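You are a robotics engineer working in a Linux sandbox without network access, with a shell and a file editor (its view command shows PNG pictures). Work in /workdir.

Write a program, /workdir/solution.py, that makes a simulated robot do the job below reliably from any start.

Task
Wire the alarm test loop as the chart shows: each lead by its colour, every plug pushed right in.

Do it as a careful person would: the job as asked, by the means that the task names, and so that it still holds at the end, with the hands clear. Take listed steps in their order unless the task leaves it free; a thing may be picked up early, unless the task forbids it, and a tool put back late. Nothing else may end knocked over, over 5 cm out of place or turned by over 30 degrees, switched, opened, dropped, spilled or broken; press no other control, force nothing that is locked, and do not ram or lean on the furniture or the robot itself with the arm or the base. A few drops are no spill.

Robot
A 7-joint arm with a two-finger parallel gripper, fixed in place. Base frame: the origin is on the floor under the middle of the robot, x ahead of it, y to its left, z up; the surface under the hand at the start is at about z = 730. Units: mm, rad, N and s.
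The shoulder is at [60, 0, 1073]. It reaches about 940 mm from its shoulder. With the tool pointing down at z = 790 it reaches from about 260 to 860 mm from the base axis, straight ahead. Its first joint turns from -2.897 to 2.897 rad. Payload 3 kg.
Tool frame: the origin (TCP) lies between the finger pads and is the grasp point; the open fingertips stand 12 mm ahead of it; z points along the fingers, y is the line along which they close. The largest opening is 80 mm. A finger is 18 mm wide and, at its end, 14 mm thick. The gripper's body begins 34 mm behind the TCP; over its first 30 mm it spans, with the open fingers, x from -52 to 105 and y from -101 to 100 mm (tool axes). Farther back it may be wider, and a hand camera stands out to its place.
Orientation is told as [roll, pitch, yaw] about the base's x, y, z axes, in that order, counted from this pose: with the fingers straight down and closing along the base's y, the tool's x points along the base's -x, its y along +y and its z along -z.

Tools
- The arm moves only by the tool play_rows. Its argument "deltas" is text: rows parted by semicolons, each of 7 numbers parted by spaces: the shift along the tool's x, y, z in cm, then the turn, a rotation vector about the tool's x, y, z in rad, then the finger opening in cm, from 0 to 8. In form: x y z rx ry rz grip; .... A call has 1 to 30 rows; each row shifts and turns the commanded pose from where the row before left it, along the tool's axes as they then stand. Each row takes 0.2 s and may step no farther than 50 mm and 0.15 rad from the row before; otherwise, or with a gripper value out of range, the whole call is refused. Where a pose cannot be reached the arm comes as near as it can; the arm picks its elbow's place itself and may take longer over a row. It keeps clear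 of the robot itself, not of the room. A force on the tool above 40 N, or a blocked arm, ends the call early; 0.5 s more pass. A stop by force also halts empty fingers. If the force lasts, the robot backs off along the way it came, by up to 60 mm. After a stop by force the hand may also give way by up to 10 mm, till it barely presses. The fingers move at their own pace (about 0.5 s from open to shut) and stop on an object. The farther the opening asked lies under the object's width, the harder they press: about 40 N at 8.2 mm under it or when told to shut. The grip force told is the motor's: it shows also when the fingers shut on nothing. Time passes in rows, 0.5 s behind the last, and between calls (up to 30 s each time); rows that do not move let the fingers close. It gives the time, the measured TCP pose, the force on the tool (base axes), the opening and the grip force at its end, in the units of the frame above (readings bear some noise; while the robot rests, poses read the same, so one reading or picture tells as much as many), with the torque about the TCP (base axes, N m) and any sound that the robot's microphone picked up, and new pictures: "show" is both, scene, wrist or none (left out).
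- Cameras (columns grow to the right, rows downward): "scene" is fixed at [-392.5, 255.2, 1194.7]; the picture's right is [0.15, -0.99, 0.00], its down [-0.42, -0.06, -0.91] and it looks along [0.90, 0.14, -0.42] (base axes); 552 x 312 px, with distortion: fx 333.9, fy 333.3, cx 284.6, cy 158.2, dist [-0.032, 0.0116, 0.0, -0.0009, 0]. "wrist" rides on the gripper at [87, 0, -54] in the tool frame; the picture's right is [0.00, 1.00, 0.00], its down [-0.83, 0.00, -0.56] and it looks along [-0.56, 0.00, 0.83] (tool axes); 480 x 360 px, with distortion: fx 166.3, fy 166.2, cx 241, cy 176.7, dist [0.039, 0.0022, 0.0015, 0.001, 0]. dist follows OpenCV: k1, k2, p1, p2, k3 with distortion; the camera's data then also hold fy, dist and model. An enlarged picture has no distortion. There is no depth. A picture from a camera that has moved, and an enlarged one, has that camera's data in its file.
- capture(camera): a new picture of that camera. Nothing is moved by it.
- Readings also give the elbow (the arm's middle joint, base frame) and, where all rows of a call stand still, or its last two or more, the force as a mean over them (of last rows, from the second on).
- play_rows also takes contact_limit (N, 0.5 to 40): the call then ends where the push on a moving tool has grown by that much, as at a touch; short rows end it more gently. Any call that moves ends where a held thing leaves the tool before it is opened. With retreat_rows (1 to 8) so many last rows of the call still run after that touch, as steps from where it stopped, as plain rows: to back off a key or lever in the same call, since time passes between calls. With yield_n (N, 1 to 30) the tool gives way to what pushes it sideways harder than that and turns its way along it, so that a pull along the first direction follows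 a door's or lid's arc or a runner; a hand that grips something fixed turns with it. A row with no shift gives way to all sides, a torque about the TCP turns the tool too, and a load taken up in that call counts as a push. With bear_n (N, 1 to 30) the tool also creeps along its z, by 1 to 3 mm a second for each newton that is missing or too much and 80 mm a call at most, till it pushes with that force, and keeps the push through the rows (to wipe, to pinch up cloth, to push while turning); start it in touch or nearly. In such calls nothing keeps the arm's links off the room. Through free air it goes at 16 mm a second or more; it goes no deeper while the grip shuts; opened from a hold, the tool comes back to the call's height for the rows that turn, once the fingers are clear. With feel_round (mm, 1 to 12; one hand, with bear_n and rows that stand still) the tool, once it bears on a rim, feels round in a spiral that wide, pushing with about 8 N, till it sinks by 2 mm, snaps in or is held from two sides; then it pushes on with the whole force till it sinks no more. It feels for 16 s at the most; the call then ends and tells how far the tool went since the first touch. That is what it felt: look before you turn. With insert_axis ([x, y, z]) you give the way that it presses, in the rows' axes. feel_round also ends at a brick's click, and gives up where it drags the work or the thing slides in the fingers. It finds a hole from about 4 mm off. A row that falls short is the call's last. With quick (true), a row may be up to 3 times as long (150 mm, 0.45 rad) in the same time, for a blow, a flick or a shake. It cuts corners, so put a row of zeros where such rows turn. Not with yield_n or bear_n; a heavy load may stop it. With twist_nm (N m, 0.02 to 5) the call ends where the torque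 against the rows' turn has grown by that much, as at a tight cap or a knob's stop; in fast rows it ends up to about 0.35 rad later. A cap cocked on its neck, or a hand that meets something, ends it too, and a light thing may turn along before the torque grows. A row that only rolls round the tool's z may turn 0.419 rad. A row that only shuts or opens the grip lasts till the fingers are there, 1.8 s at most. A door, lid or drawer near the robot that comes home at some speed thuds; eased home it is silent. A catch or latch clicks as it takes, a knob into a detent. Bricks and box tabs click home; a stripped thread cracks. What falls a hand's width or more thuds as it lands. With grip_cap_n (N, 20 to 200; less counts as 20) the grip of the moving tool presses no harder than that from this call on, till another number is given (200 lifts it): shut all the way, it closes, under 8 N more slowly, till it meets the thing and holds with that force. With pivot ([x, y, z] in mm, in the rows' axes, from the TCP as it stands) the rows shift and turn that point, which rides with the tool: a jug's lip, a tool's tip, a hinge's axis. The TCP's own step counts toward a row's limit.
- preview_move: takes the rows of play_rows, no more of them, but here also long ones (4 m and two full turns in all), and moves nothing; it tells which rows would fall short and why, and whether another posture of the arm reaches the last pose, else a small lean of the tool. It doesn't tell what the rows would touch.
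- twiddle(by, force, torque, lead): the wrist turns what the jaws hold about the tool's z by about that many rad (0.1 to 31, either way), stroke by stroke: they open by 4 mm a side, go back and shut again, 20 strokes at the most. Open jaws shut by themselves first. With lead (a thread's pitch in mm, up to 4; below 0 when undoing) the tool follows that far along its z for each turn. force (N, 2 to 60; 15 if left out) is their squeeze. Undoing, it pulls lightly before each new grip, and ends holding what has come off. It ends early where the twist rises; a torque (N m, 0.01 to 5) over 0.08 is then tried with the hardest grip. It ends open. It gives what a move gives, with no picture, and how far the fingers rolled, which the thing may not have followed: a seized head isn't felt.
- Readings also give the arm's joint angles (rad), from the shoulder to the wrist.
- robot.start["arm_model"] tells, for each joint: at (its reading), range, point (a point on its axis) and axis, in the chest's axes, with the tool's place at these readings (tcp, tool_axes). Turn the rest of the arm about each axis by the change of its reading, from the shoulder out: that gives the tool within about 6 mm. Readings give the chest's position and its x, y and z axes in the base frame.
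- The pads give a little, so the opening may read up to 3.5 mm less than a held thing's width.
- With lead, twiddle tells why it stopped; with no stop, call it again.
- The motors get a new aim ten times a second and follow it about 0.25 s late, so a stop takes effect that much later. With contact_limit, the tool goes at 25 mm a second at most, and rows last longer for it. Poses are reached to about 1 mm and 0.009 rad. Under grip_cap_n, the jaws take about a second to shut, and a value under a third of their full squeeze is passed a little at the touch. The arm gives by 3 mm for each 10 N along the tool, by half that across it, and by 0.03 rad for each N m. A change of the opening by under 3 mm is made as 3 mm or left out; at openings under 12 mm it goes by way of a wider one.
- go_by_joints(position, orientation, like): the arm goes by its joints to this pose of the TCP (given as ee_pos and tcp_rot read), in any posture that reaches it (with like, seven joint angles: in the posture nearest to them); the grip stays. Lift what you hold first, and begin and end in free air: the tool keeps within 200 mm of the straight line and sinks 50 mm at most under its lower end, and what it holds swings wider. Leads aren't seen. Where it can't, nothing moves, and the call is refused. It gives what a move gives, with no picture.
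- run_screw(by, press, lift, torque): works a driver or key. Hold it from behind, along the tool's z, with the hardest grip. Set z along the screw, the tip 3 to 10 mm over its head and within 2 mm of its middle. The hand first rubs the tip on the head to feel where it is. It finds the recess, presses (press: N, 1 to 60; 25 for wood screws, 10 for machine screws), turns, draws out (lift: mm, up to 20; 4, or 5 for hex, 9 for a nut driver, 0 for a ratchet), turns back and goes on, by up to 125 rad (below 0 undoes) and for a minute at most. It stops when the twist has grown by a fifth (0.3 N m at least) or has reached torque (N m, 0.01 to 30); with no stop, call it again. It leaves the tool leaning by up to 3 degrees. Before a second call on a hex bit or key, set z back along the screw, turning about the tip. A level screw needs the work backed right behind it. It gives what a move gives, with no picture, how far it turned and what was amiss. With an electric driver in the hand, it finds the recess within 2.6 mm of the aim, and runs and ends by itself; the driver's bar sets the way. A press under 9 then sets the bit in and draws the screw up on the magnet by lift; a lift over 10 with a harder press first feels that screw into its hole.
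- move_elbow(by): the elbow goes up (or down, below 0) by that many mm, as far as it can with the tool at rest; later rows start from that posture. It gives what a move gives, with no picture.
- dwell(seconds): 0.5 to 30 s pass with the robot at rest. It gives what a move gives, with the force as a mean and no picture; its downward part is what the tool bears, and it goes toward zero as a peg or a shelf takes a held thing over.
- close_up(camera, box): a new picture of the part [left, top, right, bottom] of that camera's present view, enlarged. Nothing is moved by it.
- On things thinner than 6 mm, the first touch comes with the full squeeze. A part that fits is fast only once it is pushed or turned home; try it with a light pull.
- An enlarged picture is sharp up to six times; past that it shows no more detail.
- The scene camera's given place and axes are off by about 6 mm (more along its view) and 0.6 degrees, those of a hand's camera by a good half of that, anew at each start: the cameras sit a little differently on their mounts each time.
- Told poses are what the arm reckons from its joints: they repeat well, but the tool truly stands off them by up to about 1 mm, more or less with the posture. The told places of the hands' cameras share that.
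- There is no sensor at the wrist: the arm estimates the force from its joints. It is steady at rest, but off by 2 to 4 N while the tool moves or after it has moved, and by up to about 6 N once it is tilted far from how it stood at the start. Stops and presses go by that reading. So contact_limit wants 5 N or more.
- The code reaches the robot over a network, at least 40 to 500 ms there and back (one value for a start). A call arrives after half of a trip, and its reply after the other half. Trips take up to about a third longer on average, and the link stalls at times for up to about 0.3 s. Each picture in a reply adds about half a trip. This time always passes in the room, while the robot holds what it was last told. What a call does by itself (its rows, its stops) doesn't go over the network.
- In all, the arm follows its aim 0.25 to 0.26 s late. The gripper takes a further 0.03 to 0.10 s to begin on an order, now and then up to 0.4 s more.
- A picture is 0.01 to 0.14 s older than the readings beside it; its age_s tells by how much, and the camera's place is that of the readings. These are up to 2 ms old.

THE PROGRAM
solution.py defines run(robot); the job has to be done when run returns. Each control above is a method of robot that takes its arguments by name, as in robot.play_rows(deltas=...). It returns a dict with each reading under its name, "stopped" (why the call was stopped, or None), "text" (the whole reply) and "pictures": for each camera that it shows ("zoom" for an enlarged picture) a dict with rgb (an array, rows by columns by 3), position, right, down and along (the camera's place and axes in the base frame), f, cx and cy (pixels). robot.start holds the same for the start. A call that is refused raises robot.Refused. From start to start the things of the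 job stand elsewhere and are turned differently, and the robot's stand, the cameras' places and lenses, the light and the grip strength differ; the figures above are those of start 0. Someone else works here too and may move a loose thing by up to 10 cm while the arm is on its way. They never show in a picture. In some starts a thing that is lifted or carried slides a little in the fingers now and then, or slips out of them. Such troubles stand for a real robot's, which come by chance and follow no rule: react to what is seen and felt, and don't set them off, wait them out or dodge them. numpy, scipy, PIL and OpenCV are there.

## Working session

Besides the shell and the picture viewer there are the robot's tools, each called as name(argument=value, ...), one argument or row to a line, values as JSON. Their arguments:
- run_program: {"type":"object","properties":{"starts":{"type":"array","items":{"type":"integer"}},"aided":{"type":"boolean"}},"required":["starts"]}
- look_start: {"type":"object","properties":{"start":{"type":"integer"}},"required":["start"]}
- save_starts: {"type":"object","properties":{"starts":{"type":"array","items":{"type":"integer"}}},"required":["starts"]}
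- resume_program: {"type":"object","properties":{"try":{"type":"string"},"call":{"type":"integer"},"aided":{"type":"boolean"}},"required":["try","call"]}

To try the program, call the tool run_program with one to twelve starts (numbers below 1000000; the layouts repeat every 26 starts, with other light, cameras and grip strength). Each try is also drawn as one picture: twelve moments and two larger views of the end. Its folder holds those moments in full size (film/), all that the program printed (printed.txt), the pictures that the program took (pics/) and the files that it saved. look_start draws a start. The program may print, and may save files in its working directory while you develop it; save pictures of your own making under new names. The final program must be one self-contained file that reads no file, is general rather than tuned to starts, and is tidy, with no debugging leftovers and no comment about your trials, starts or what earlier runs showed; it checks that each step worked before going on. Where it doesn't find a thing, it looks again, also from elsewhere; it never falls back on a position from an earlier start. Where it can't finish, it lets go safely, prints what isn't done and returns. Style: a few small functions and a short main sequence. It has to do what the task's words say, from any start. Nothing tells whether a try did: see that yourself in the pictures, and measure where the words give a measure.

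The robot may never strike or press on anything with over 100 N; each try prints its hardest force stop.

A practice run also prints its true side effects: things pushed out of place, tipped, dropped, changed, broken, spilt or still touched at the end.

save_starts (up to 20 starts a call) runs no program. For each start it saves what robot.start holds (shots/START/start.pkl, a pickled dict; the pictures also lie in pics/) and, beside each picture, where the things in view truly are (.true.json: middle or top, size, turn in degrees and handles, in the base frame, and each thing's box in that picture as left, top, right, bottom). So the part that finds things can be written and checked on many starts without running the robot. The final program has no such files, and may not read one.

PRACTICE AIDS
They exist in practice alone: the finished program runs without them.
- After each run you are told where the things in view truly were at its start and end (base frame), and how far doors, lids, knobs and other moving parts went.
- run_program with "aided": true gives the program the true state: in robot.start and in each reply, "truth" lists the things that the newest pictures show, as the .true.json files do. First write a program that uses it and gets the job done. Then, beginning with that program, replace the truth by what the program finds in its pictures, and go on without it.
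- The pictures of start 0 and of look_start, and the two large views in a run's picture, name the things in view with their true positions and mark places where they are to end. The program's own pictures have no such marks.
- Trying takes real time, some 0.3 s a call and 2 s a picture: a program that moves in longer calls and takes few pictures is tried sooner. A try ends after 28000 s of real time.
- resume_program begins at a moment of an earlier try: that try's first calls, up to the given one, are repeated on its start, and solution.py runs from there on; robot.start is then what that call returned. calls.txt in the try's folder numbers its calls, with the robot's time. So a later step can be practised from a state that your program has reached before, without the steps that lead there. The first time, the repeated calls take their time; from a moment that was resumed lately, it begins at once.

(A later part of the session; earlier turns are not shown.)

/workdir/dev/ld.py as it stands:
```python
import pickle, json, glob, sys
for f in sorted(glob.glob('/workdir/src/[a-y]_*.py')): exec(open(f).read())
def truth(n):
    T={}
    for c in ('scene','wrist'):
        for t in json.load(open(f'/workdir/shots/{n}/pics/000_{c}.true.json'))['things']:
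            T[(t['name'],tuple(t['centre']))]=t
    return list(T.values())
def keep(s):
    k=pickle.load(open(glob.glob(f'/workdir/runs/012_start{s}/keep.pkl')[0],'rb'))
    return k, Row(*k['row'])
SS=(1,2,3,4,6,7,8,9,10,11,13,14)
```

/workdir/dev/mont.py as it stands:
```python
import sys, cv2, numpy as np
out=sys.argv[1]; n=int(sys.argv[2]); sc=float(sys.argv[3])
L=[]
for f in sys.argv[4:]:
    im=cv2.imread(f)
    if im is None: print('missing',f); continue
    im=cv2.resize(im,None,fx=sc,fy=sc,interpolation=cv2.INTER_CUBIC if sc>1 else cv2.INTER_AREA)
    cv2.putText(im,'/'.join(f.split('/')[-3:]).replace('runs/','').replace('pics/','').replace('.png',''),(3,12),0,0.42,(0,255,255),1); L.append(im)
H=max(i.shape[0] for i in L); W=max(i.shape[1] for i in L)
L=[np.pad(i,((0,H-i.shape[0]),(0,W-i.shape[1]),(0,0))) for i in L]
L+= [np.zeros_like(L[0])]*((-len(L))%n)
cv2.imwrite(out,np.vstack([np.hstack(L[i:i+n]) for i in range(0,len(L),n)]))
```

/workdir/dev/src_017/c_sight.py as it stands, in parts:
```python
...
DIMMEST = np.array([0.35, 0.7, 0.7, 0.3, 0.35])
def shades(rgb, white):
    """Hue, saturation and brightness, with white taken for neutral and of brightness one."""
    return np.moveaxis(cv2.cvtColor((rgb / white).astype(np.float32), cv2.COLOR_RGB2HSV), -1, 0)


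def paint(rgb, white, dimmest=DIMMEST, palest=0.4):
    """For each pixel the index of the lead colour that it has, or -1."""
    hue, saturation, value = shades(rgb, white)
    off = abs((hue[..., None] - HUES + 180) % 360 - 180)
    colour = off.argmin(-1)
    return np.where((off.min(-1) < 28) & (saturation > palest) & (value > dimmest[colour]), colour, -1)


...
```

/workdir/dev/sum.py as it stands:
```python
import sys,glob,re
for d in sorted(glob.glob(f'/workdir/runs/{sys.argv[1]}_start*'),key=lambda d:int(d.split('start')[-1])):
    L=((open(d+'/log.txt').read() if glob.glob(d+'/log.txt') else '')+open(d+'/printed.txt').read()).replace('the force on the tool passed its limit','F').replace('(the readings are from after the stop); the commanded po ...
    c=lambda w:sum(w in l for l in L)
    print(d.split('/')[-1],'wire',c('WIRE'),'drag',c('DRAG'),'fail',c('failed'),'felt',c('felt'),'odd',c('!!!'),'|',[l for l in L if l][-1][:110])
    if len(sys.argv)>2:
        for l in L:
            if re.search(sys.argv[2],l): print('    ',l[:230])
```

run_program(
  starts=[3,4],
)

```text
start 3: the program ran to its end; ended at 490 s after 249 calls; force stops 17, the hardest at 80 N; side effects: none; picture: runs/018_start3/film.png
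truly, at the start (base frame, mm): red lead middle [359.0, 435.0, 733.0]; red plug middle [125.0, 469.0, 737.0], turned 82.0 degrees; red plug middle [592.0, 399.0, 737.0], turned 81.0 degrees; yellow lead middle [391.0, 340.0, 733.0]; yellow plug middle [160.0, 382.0, 737.0], turned 85.0 degrees; yellow plug middle [621.0, 296.0, 737.0], turned 82.0 degrees; green lead middle [518.0, 350.0, 733.0]; green plug middle [283.0, 378.0, 737.0], turned 83.0 degrees; green plug middle [752.0, 324.0, 737.0], turned 85.0 degrees; blue lead middle [406.0, 368.0, 735.0]; blue plug middle [179.0, 339.0, 737.0], turned 85.0 degrees; blue plug middle [597.0, 490.0, 737.0], turned 137.0 degrees; orange lead middle [444.0, 469.0, 733.0]; orange plug middle [210.0, 505.0, 737.0], turned 82.0 degrees; orange plug middle [677.0, 436.0, 737.0], turned 82.0 degrees
truly, at the end (base frame, mm): red lead middle [326.0, 425.0, 742.0]; red plug middle [489.0, 516.0, 761.0], turned 0.0 degrees; red plug middle [165.0, 516.0, 761.0], turned -180.0 degrees; yellow lead middle [392.0, 342.0, 733.0]; yellow plug middle [160.0, 381.0, 737.0], turned 85.0 degrees; green lead middle [517.0, 341.0, 733.0]; green plug middle [284.0, 377.0, 737.0], turned 83.0 degrees; blue lead middle [463.0, 384.0, 745.0]; blue plug middle [622.0, 516.0, 761.0], turned 5.0 degrees; blue plug middle [251.0, 311.0, 737.0], turned 106.0 degrees; orange lead middle [667.0, 238.0, 722.0]; orange plug middle [699.0, 394.0, 737.0], turned 12.0 degrees
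seated [0, 5, 7]

start 4: the program ran to its end; ended at 289 s after 176 calls; force stops 1, the hardest at 40 N; side effects: none; picture: runs/018_start4/film.png
truly, at the start (base frame, mm): red lead middle [409.0, 401.0, 733.0]; red plug middle [173.0, 389.0, 737.0], turned 93.0 degrees; red plug middle [645.0, 411.0, 737.0], turned 93.0 degrees; yellow lead middle [551.0, 290.0, 733.0]; yellow plug middle [315.0, 299.0, 737.0], turned 87.0 degrees; yellow plug middle [787.0, 284.0, 737.0], turned 88.0 degrees; green lead middle [526.0, 362.0, 733.0]; green plug middle [290.0, 358.0, 737.0], turned 91.0 degrees; green plug middle [762.0, 368.0, 737.0], turned 91.0 degrees; blue lead middle [448.0, 301.0, 733.0]; blue plug middle [213.0, 278.0, 737.0], turned 96.0 degrees; blue plug middle [683.0, 326.0, 737.0], turned 96.0 degrees; orange lead middle [443.0, 474.0, 733.0]; orange plug middle [207.0, 469.0, 737.0], turned 91.0 degrees; orange plug middle [679.0, 481.0, 737.0], turned 91.0 degrees
truly, at the end (base frame, mm): red lead middle [412.0, 352.0, 733.0]; red plug middle [190.0, 284.0, 737.0], turned 117.0 degrees; red plug middle [646.0, 367.0, 737.0], turned 87.0 degrees; yellow lead middle [551.0, 290.0, 733.0]; yellow plug middle [787.0, 284.0, 737.0], turned 89.0 degrees; green lead middle [465.0, 395.0, 745.0]; green plug middle [356.0, 516.0, 761.0], turned 1.0 degrees; green plug middle [564.0, 516.0, 761.0], turned -180.0 degrees; blue lead middle [448.0, 301.0, 733.0]; blue plug middle [214.0, 275.0, 737.0], turned 97.0 degrees; blue plug middle [683.0, 325.0, 737.0], turned 95.0 degrees; orange lead middle [776.0, 275.0, 732.0]; orange plug middle [700.0, 395.0, 737.0], turned 82.0 degrees; orange plug middle [652.0, 306.0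, 738.0], turned -134.0 degrees; brown fuse middle [1065.0, 400.0, 740.0], turned 0.0 degrees; blue zone module middle [1065.0, 480.0, 750.0], turned 0.0 degrees
seated [3, 6]
```

```bash
cd /workdir && python3 dev/mont.py dev/m.png 3 0.72 runs/018_start[34]/b*.png; python3 dev/sum.py 018 'WIRE|DRAG|hoist|over|!!!|failed|in hand' | cut -c1-170; ls runs/018_start3/pics | grep scene.png
```

```text
018_start3 wire 7 drag 0 fail 4 felt 8 odd 23 | seated [0, 5, 7]
     50 WIRE red 0 [120.9 -118.6 7.0] -8.21 [117.0 -118.1 14.6] [-8.2 10.0 0.0] 26
     67 hoisted [0.2 -1.2 0.5] 12.90
     69 over [0.1 -0.9 0.3] [91.2 -142.0 7.0] -15.07
     79 in hand [-0.9 0.3 6.9] 9.16 was [-2.6 0.0 7.9] 10.00 0.98
     98 WIRE red 5 [56.3 -133.0 7.0] 28.79 [52.8 -134.9 18.0] [28.8 10.0 0.0] 26
     115 in hand [-1.8 0.1 8.9] 18.28 was [-2.0 0.0 11.5] 10.00 0.99
     135 WIRE blue 7 [-167.0 -186.9 7.0] -160.18 [-163.3 -185.6 14.6] [-160.2 10.0 0.0] 26
     152 hoisted [-0.4 -0.7 0.0] 12.90
     155 over [0.6 -0.9 0.2] [-200.1 -208.0 7.0] -154.85
     165 in hand [14.7 0.3 3.9] -18.69 was [-2.6 0.0 8.1] 10.00 0.88
     167 !!! {'stopped': 'stopped in row 5: F at 40 N '} [625.3 477.7 763.3] [-0.9 -2.7 2.6]
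     169 !!! {'stopped': 'stopped in row 7: F at 43 N '} [627.0 479.6 763.9] [-1.5 -3.2 0.8]
     171 !!! {'stopped': 'stopped in row 4: F at 60 N '} [628.4 479.9 764.7] [-1.4 -6.8 0.8]
     186 in hand [13.6 0.2 6.6] -27.76 was [14.7 0.3 3.9] -18.69 0.77
     188 !!! {'stopped': 'stopped in row 3: F at 54 N ', 'out of reach, approached as far as the arm can': 'row 3 (row 3: the arm is stretched; short by 1 [627.8 470.3 76
     190 !!! {'stopped': 'stopped in row 4: F at 54 N '} [631.4 472.5 768.9] [-1.3 0.0 0.0]
     191 !!! {'stopped': 'stopped in row 3: F at 54 N '} [635.5 474.7 772.0] [0.3 -1.3 1.4]
     202 in hand [12.7 -0.0 6.5] -34.68 was [13.6 0.2 6.6] -27.76 0.77
     203 !!! {'out of reach, approached as far as the arm can': 'row 1 (row 1: the arm is stretched; short by 7.0 mm and 0.017 rad)'} [624.8 462.0 772.2] [5.4 3.4 9.3]
     205 !!! {'stopped': 'stopped in row 7: F at 80 N '} [637.0 468.0 769.0] [-14.0 -21.6 17.2]
     207 !!! {'stopped': 'stopped in row 2: F at 43 N '} [659.8 475.1 763.5] [-6.3 -8.9 3.9]
     209 !!! {'stopped': 'stopped in row 2: F at 40 N ', 'out of reach, approached as far as the arm can': 'row 2 (row 2: the arm is stretched; short by 0 [664.5 476.9 76
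     210 !!! {'out of reach, approached as far as the arm can': 'row 5 (row 5: the arm is stretched; short by 7.0 mm and 0.07 rad)'} [640.7 461.8 770.0] [-5.0 -7.0 18.2]
     210 failed None
     226 WIRE orange 9 [203.0 -83.0 7.0] 0.00 [202.4 -86.7 15.9] [36.0 25.0 -14.0] 40
     244 hoisted [-0.2 -0.6 -0.2] 13.10
     247 over [1.6 -2.3 -0.1] [-32.3 -130.0 7.0] -164.30
     257 in hand [6.5 0.3 7.0] 33.30 was [-2.0 0.0 10.5] 25.00 0.97
     270 !!! {'stopped': 'stopped in row 2: it sank and bears again, or is held from two sides; the commanded pose is now the measured one'} [754.5 483.7 764.4] [0.3 -9.4
     275 !!! {'stopped': 'stopped in row 1: F at 40 N '} [755.7 506.0 762.4] [-5.4 -5.9 3.7]
     277 in hand [27.6 0.1 -5.3] 25.85 was [6.5 0.3 7.0] 33.30 0.92
     292 !!! {'stopped': 'stopped in row 2: it sank and bears again, or is held from two sides; the commanded pose is now the measured one'} [753.7 506.6 766.5] [0.8 -9.6
     294 in hand [27.8 0.2 -5.2] 34.43 was [27.6 0.1 -5.3] 25.85 0.98
     319 failed None
     335 WIRE orange 4 [262.9 -152.0 7.0] 85.05 [262.5 -155.9 14.6] [85.0 10.0 0.0] 26
     353 hoisted [-0.2 -0.8 0.0] 13.10
     355 !!! {'out of reach, approached as far as the arm can': 'row 6 (row 6: the arm is stretched; short by 13.0 mm and 0.017 rad)'} [696.6 403.3 1230.1] [-0.4 -0.9 0.1
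     355 over [-0.4 -0.9 0.1] [288.4 -160.0 7.0] -21.03
     355 failed None
     373 WIRE blue 7 [214.6 -161.4 7.0] 70.09 [213.3 -165.1 14.6] [70.1 10.0 0.0] 26
     389 hoisted [0.9 0.2 -0.2] 13.10
     394 over [1.1 -1.7 0.7] [-197.2 -214.0 7.0] -153.90
     404 in hand [14.2 0.6 5.2] -29.99 was [-2.5 0.0 8.6] 10.00 0.81
     406 !!! {'stopped': 'stopped in row 5: F at 45 N ', 'out of reach, approached as far as the arm can': 'row 5 (row 5: the arm is stretched; short by 8 [626.9 473.0 76
     408 !!! {'stopped': 'stopped in row 4: F at 54 N '} [630.8 474.0 768.1] [0.5 -1.4 2.8]
     409 !!! {'stopped': 'stopped in row 3: F at 63 N '} [635.6 475.4 770.0] [-0.8 -1.6 4.0]
     424 in hand [14.1 0.8 4.9] -38.80 was [14.2 0.6 5.2] -29.99 0.77
     426 !!! {'stopped': 'stopped in row 2: F at 74 N ', 'out of reach, approached as far as the arm can': 'row 1 (row 1: the arm is stretched; short by 9 [636.3 467.4 77
     427 !!! {'stopped': 'stopped in row 3: F at 67 N '} [640.9 469.5 768.3] [-1.1 -0.8 1.0]
     428 !!! {'stopped': 'stopped in row 2: F at 52 N ', 'out of reach, approached as far as the arm can': 'row 2 (row 2: the arm is stretched; short by 3 [643.6 469.1 76
     430 !!! {'stopped': 'stopped in row 2: F at 58 N '} [642.4 469.5 768.7] [-4.8 -6.4 3.9]
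     431 !!! {'out of reach, approached as far as the arm can': 'row 3 (row 3: the arm is stretched; short by 7.0 mm and 0.07 rad)'} [635.7 461.9 771.3] [-1.6 -0.6 12.2]
     431 failed None
     447 WIRE blue 7 [180.3 -125.3 7.0] 98.16 [180.9 -129.2 14.6] [98.2 10.0 0.0] 26
     463 hoisted [0.5 -0.9 -0.4] 12.90
     468 over [1.0 -0.9 1.1] [-197.2 -214.0 7.0] -153.90
     478 in hand [1.1 0.6 6.0] 6.86 was [-2.6 0.0 7.9] 10.00 0.95
018_start4 wire 6 drag 1 fail 4 felt 0 odd 5 | seated [3, 6]
     34 !!! {'stopped': 'stopped in row 7: F at 40 N '} [260.4 325.7 742.5] [0.6 1.0 1.5]
     46 DRAG orange [-242.9 -49.3 7.0] 178.59 [-200.9 -49.7 13.9] [90.0 6.0] [-0.0 -135.0 0.0]
     67 WIRE orange 4 [-249.3 -181.0 7.0] -155.53 [-245.7 -179.4 14.6] [-155.5 10.0 0.0] 21
     83 hoisted [0.6 -0.3 -0.1] 12.60
     89 !!! {'out of reach, approached as far as the arm can': 'row 25 (row 25: the arm is stretched; short by 8.0 mm and 0.0 rad)'} [726.9 368.3 1231.7] [-2.3 -1.6 1.2]
     89 over [-2.3 -1.6 1.2] [275.1 -190.0 7.0] -26.56
     89 failed None
     107 WIRE green 6 [293.0 -158.0 7.0] -0.00 [289.1 -158.0 14.6] [-0.0 10.0 0.0] 26
     124 hoisted [0.2 -0.4 -0.9] 12.80
     130 over [-1.2 -1.3 1.0] [-280.6 -148.0 7.0] -164.04
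     140 in hand [-2.5 0.6 8.4] 8.27 was [-2.5 0.0 8.4] 10.00 0.98
     157 WIRE green 3 [-268.3 -137.8 7.0] 167.01 [-264.5 -138.7 14.6] [167.0 10.0 0.0] 26
     173 in hand [-4.7 0.3 8.4] 8.87 was [-2.5 0.0 8.3] 10.00 0.98
     190 WIRE orange 4 [185.2 -101.7 7.0] 16.33 [180.6 -103.1 15.1] [16.3 15.0 0.0] 26
     206 hoisted [-1.0 -0.5 -1.5] 12.90
     208 !!! {'out of reach, approached as far as the arm can': 'row 6 (row 6: the arm is stretched; short by 4.0 mm and 0.0 rad)'} [704.4 403.0 1230.1] [-1.1 -1.6 0.2]
     208 over [-1.1 -1.6 0.2] [288.4 -160.0 7.0] -21.03
     208 failed None
     225 WIRE orange 4 [239.3 -122.9 7.0] 71.91 [238.0 -126.6 14.6] [71.9 10.0 0.0] 26
     241 hoisted [0.0 0.2 -1.3] 12.90
     243 !!! {'out of reach, approached as far as the arm can': 'row 6 (row 6: the arm is stretched; short by 11.0 mm and 0.017 rad)'} [697.9 403.2 1230.1] [0.8 -1.6 -1.7
     243 over [0.8 -1.6 -1.7] [288.4 -160.0 7.0] -21.03
     243 failed None
     260 WIRE orange 4 [237.5 -127.1 7.0] 133.17 [240.2 -130.0 14.6] [133.2 10.0 0.0] 21
     276 hoisted [-0.4 -0.2 -0.4] 12.80
     278 !!! {'out of reach, approached as far as the arm can': 'row 6 (row 6: the arm is stretched; short by 12.0 mm and 0.017 rad)'} [697.0 403.7 1229.6] [0.6 -1.4 0.5]
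     278 over [0.6 -1.4 0.5] [288.4 -160.0 7.0] -21.03
     278 failed None
000_scene.png
058_scene.png
060_scene.png
117_scene.png
119_scene.png
165_scene.png
167_scene.png
216_scene.png
218_scene.png
238_scene.png
240_scene.png
276_scene.png
278_scene.png
```

View /workdir/dev/m.png

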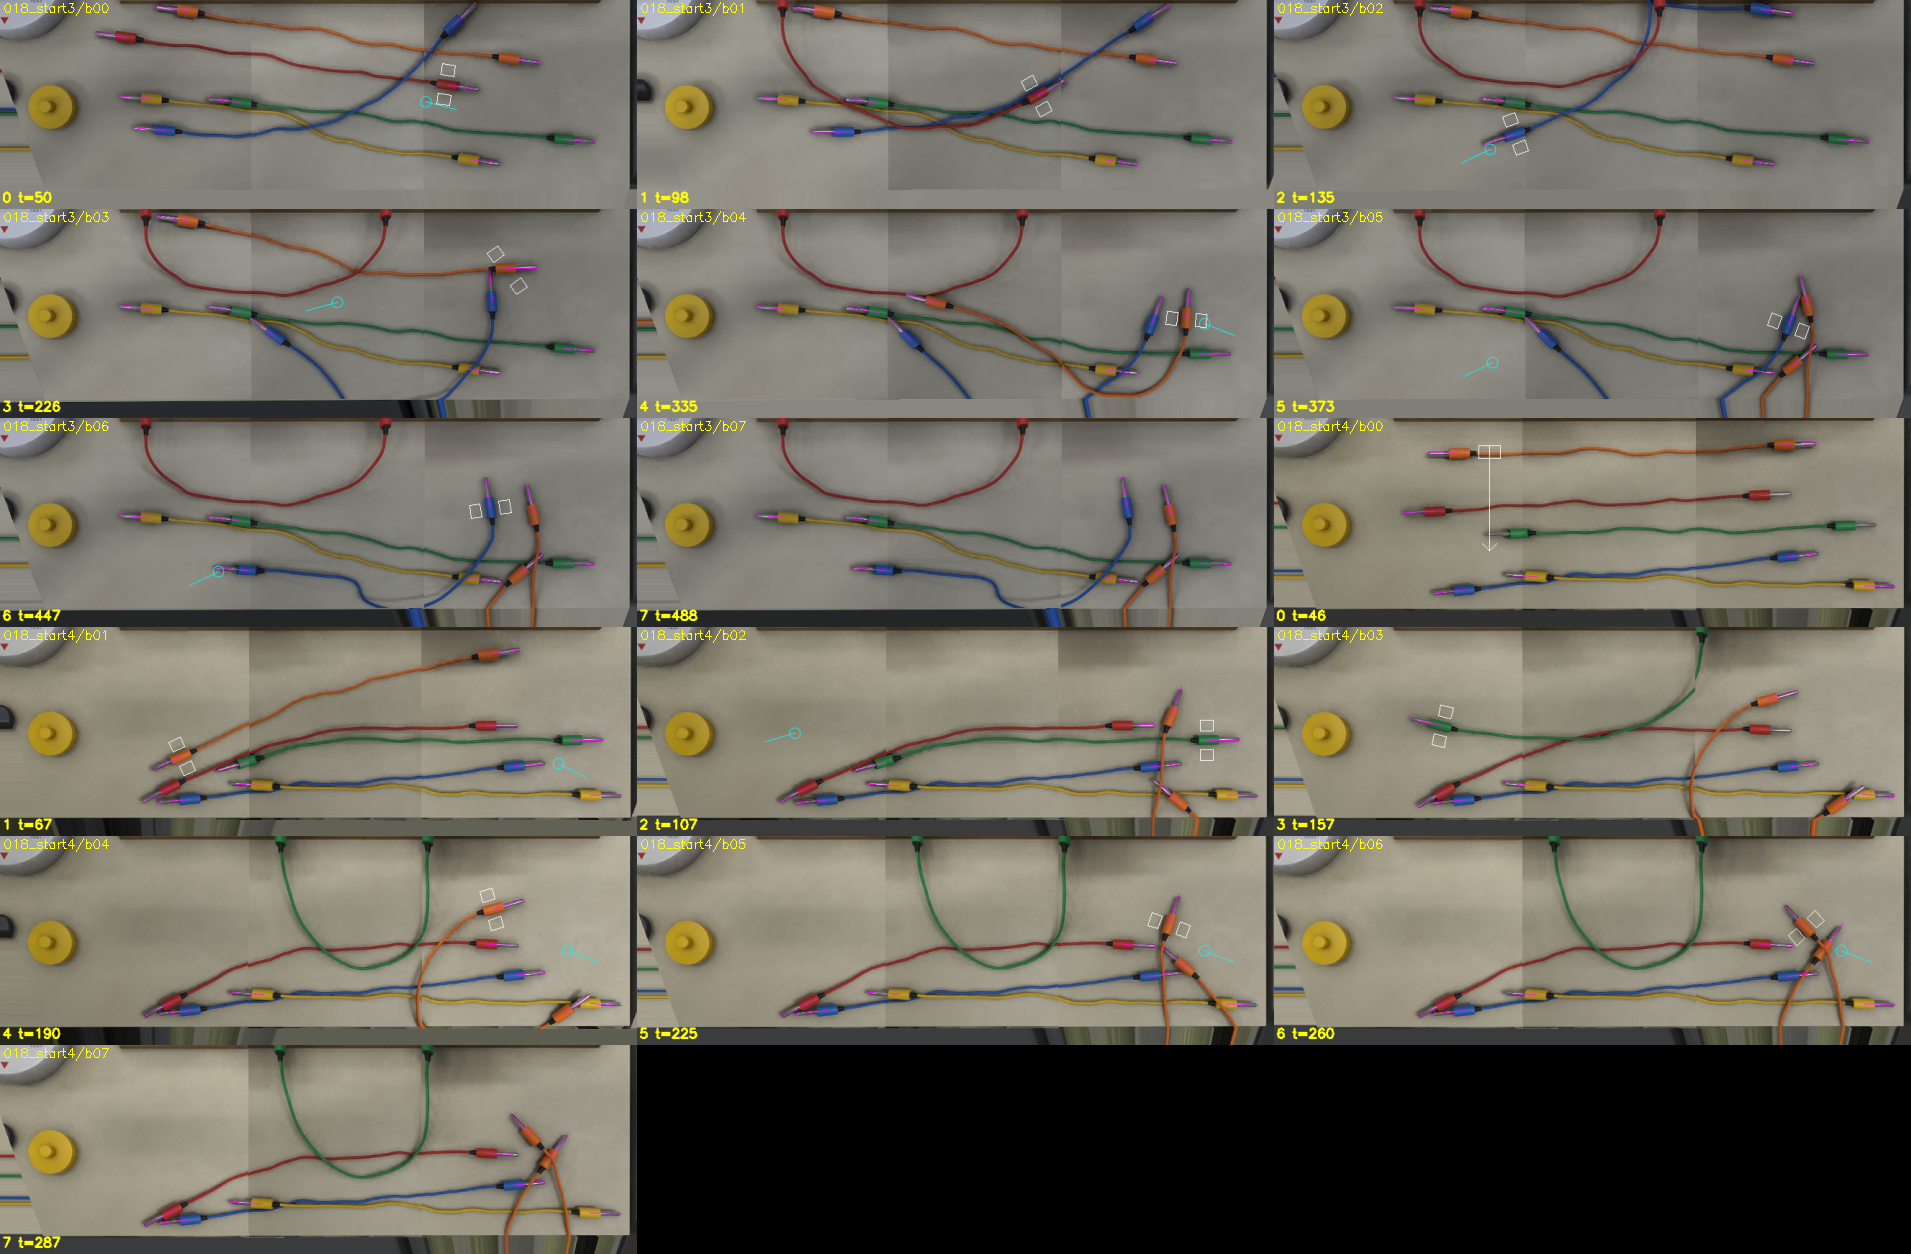

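```bash
cd /workdir && grep -n "close_up\|capture" runs/018_start3/calls.txt | awk '$0 ~ /./' | sed -n '20,60p' | cut -c1-110 | head -5; ls runs/018_start3/pics | grep -v json | tr '\n' ' '
```

```text
60:60 92.6 s close_up
62:62 95.9 s close_up
64:64 98.5 s close_up
68:68 106.7 s close_up
73:73 115.2 s close_up
000_scene.png 000_wrist.png 001_wrist.png 003_wrist.png 007_wrist.png 009_wrist.png 011_wrist.png 014_wrist.png 016_wrist.png 019_wrist.png 022_zoom.png 025_zoom.png 027_zoom.png 039_zoom.png 041_zoom.png 044_zoom.png 046_zoom.png 051_zoom.png 058_scene.png 060_scene.png 064_zoom.png 075_zoom.png 077_zoom.png 080_zoom.png 085_zoom.png 091_zoom.png 102_zoom.png 104_zoom.png 106_zoom.png 111_zoom.png 117_scene.png 119_scene.png 123_zoom.png 130_zoom.png 137_zoom.png 150_zoom.png 153_zoom.png 155_zoom.png 159_zoom.png 165_scene.png 167_scene.png 170_zoom.png 181_zoom.png 188_zoom.png 201_zoom.png 203_zoom.png 206_zoom.png 210_zoom.png 216_scene.png 218_scene.png 224_zoom.png 226_zoom.png 228_zoom.png 233_zoom.png 238_scene.png 240_scene.png 243_zoom.png 250_zoom.png 262_zoom.png 264_zoom.png 267_zoom.png 271_zoom.png 276_scene.png 278_scene.png 281_zoom.png 
```

```bash
cd /workdir/runs/018_start3/pics && python3 /workdir/dev/mont.py /workdir/dev/m.png 4 0.85 064_zoom.png 091_zoom.png 123_zoom.png 130_zoom.png 170_zoom.png 181_zoom.png 243_zoom.png 281_zoom.png 058_scene.png 060_scene.png 117_scene.png 119_scene.png
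```

```text
(no output)
```

View /workdir/dev/m.png

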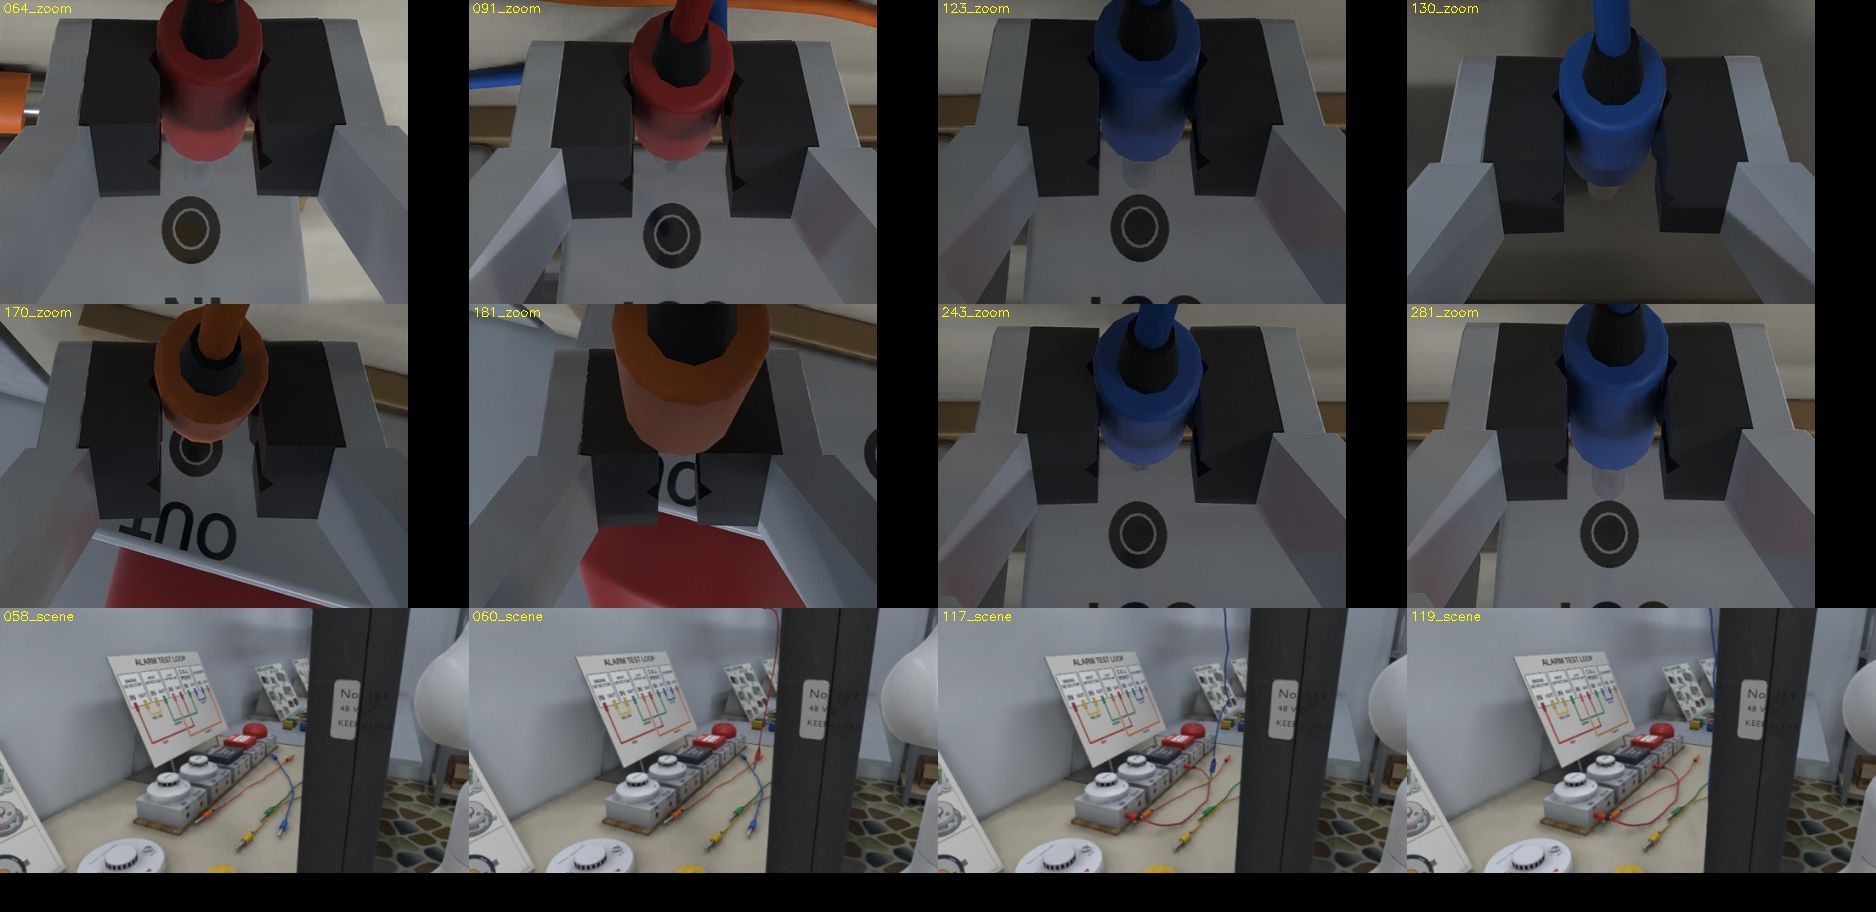

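```bash
cd /workdir && for d in runs/016* runs/017* runs/018*; do echo $d $(cat $d/log.txt $d/printed.txt 2>/dev/null | grep -E "^[0-9]+ (row|touch)" | cut -d' ' -f2- | tr '\n' ' '); done; cat runs/017_start[0125]/printed.txt | grep -E "push" | awk '{print $3,$4,$6,$8}' | tr '\n' ';'
cat > dev/x5.py <<'E'
from ld import *
import sys
fs=['018_start3/pics/%s_zoom.png'%n for n in ('064','123','130','170','181','243')]
cols=[0,4,4,1,1,4]
out=[]
for f,c in zip(fs,cols):
    rgb=cv2.imread('/workdir/runs/'+f)[...,::-1].copy(); b=cv2.GaussianBlur(rgb,(0,0),1).astype(float)+2
    w=np.median((b/b.mean(-1,keepdims=True)).reshape(-1,3),0)*150
    h,s,v=shades(b,w)
    print(w.round())
    out.append(np.vstack([rgb,np.dstack([np.clip(s*400,0,255).astype(np.uint8)]*3),np.dstack([(paint(b,w,DIMMEST*0.1,0.3)==c).astype(np.uint8)*255]*3)]))
cv2.imwrite('m.png',cv2.resize(np.hstack(out)[...,::-1],None,fx=.5,fy=.5,interpolation=cv2.INTER_AREA))
E
cd dev && python3 x5.py
```

```text
runs/016_start10 row [459.3 519.7 728.9 -0.0] [-0.7 -0.5 -5.1] 0.37 touch [-200.0 -170.0 0.0] 732.60 [-0.9 0.4 2.5] row [459.3 519.7 728.9 -0.0] [-0.7 -0.5 -5.1] 0.37
runs/016_start4 row [460.3 520.5 729.2 -0.0] [-0.6 -2.5 6.5] 0.31 touch [-200.0 -195.0 0.0] 730.30 [-1.6 -3.4 13.9] row [460.3 520.4 730.3 -0.0] [-0.4 -1.7 5.7] 0.33
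runs/017_start0 row [411.0 520.4 729.2 0.0] [1.4 -2.2 -1.9] 0.40 touch [195.0 -140.0 0.0] 730.60 [-5.4 -3.8 9.3] row [411.1 520.3 730.6 -0.0] [1.5 -1.2 -2.9] 0.49
runs/017_start1 row [459.8 519.5 730.6 -0.0] [0.3 -3.4 3.0] 0.49 touch [-135.0 -175.0 0.0] 730.60 [-1.4 -2.1 13.8] row [459.8 519.5 730.6 -0.0] [0.3 -3.4 2.9] 0.50
runs/017_start2 row [410.5 520.1 730.1 -0.0] [-2.0 -3.1 -1.9] 0.35 touch [-200.0 -170.0 0.0] 730.40 [-1.7 -3.9 12.7] row [410.5 520.1 730.4 -0.0] [-2.0 -2.9 -2.1] 0.38
runs/017_start3 row [460.2 519.4 730.2 -0.0] [-2.9 0.8 7.1] 0.24 touch [-110.0 -240.0 0.0] 730.50 [-2.0 -2.7 12.5] row [460.2 519.4 730.5 -0.0] [-2.8 1.0 6.9] 0.23
runs/017_start4 row [460.3 520.6 728.4 -0.0] [-0.8 -2.9 7.0] 0.43 touch [-200.0 -195.0 0.0] 730.50 [-1.2 -3.3 12.7] row [460.2 520.6 730.5 -0.0] [-0.5 -1.4 5.5] 0.46
runs/017_start5 row [410.6 569.2 729.3 -0.0] [-1.7 -2.2 -1.8] 0.53 touch [-200.0 -240.0 0.0] 730.30 [-1.2 -2.5 11.3] row [410.5 569.2 730.3 -0.0] [-1.6 -1.6 -2.5] 0.47
runs/018_start3 row [460.5 519.6 729.8 -0.0] [-3.1 0.8 7.5] 0.38 touch [-110.0 -240.0 0.0] 730.30 [-3.0 -2.3 12.7] row [460.5 519.6 730.3 -0.0] [-3.0 1.2 7.1] 0.37
runs/018_start4 row [460.3 520.4 729.2 -0.0] [-0.5 -2.2 6.4] 0.47 touch [-200.0 -195.0 0.0] 730.50 [0.6 1.0 1.5] row [460.3 520.4 730.5 -0.0] [-0.3 -1.3 5.5] 0.55
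6 -2.41 -12.5 snap;6 -2.07 -11.6 snap;6 -0.78 -19.0 snap;6 -1.46 -15.1 snap;6 3.24 -21.3 snap;6 -1.65 -13.2 snap;6 0.06 -14.1 snap;6 -0.21 -15.8 snap;6 1.09 -20.8 snap;6 -1.49 -15.8 snap;6 -2.03 -8.4 snap;6 -0.26 -13.6 snap;6 -1.61 -8.1 snap;6 -2.00 -10.7 snap;6 -0.32 -11.2 snap;6 -1.87 -7.5 snap;6 3.03 -21.1 snap;6 2.47 -17.6 snap;6 1.57 -18.0 snap;6 0.23 -18.0 snap;6 -1.67 -12.5 snap;6 -0.23 -16.2 snap;6 -0.48 -19.0 snap;6 2.76 -25.6 None;9 2.66 -33.5 None;6 2.33 -25.4 None;9 2.33 -33.6 None;6 1.96 -24.9 None;9 1.96 -30.8 None;6 -2.03 -12.7 snap;6 -1.48 -11.8 snap;6 -1.79 -13.2 snap;6 -1.50 -12.5 snap;6 -2.15 -13.7 snap;6 1.01 -23.1 snap;6 -1.09 -16.0 snap;6 -2.57 -11.6 snap;6 -1.97 -10.9 snap;6 0.12 -17.6 snap;6 -2.49 -11.6 snap;6 -1.77 -13.1 snap;6 -1.09 -12.2 snap;6 -2.40 -10.0 snap;6 -1.54 -10.6 None;9 -3.44 -15.8 snap;6 0.22 -18.2 snap;6 -1.73 -15.5 snap;[147. 150. 153.]
[146. 149. 154.]
[145. 150. 157.]
[146. 149. 154.]
[146. 148. 155.]
[146. 149. 155.]
```

View /workdir/dev/m.png

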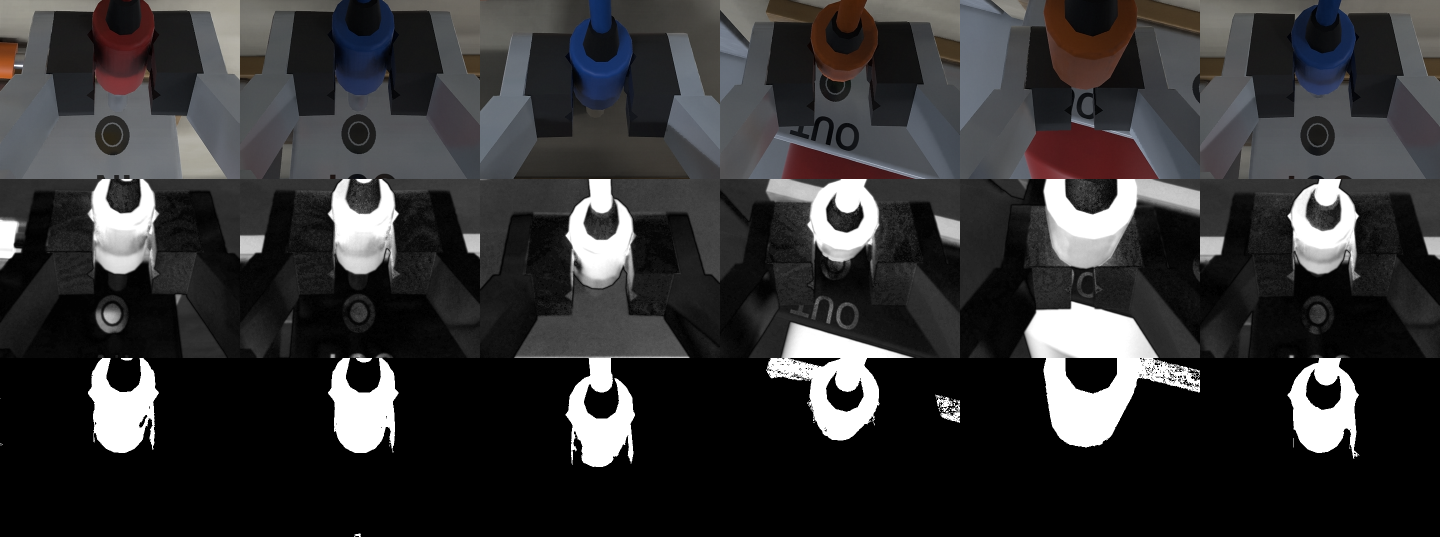

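```bash
cd /workdir && grep -n -B14 -A16 failed runs/017_start2/printed.txt | cut -c1-150; grep -n "snap" runs/017_start2/calls.txt | head -3; sed -n '1,3p' runs/017_start2/calls.txt
```

```text
41-260 socket [-0.4 0.0 0.6]
42-265 entered 7.64 [-2.0 -1.3 -0.8]
43-268 push 6 2.76 [-7.6 -25.6 6.7] None None
44-269 push 9 2.66 [-9.7 -33.5 9.1] None None
45-271 in hand [6.8 -0.6 4.9] 8.96 was [6.8 -0.1 4.7] 9.39 0.98
46-271 socket [-0.3 0.0 0.7]
47-276 entered 8.17 [0.5 -2.6 0.5]
48-278 push 6 2.33 [-6.4 -25.4 6.2] None None
49-279 push 9 2.33 [-8.2 -33.6 8.5] None None
50-282 in hand [6.4 -0.0 5.2] 8.64 was [6.8 -0.6 4.9] 8.96 0.98
51-282 socket [-0.4 0.0 0.7]
52-286 entered 7.44 [-2.4 -4.2 -0.2]
53-289 push 6 1.96 [-7.6 -24.9 3.8] None None
54-290 push 9 1.96 [-9.2 -30.8 5.3] None None
55:292 failed None
56-308 DRAG red [36.6 -133.4 7.0] 62.70 [14.6 -168.0 13.9] [75.0 6.0] [-35.0 0.0 0.0]
57-316 pressing 3.33 [0.1 -2.7 6.0]
58-327 WIRE red 5 [4.8 -134.2 7.0] 59.45 [2.8 -137.6 18.0] [59.5 10.0 0.0] 26
59-335 again [-0.5 0.1 0.0] 0.99
60-338 down [0.5 -0.1 0.1] [0.3 -1.4 1.8]
61-339 gap 12.10
62-343 in hand [-2.0 -0.1 11.8] 9.65 was [-1.9 0.0 11.7] 10.00 0.99
63-343 socket [-0.3 0.0 0.3]
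64-347 entered 7.83 [0.0 -1.5 -1.5]
65-350 push 6 -2.03 [-3.1 -12.7 0.8] snap None
66-360 DRAG orange [248.6 -34.0 7.0] 29.19 [207.2 -57.6 13.9] [90.0 6.0] [-95.5 -95.5 0.0]
67-371 pressing 3.43 [-1.3 -1.7 5.9]
68-384 WIRE orange 9 [157.6 -117.3 7.0] 68.14 [155.8 -121.8 18.5] [68.1 15.0 -8.0] 26
69-390 again [-0.2 0.1 -0.0] 1.00
70-392 down [-0.6 -0.1 -0.2] [-0.3 -0.9 1.6]
71-394 gap 12.40
1 0.1 s capture
2 3.7 s go_by_joints
3 4.0 s capture
```

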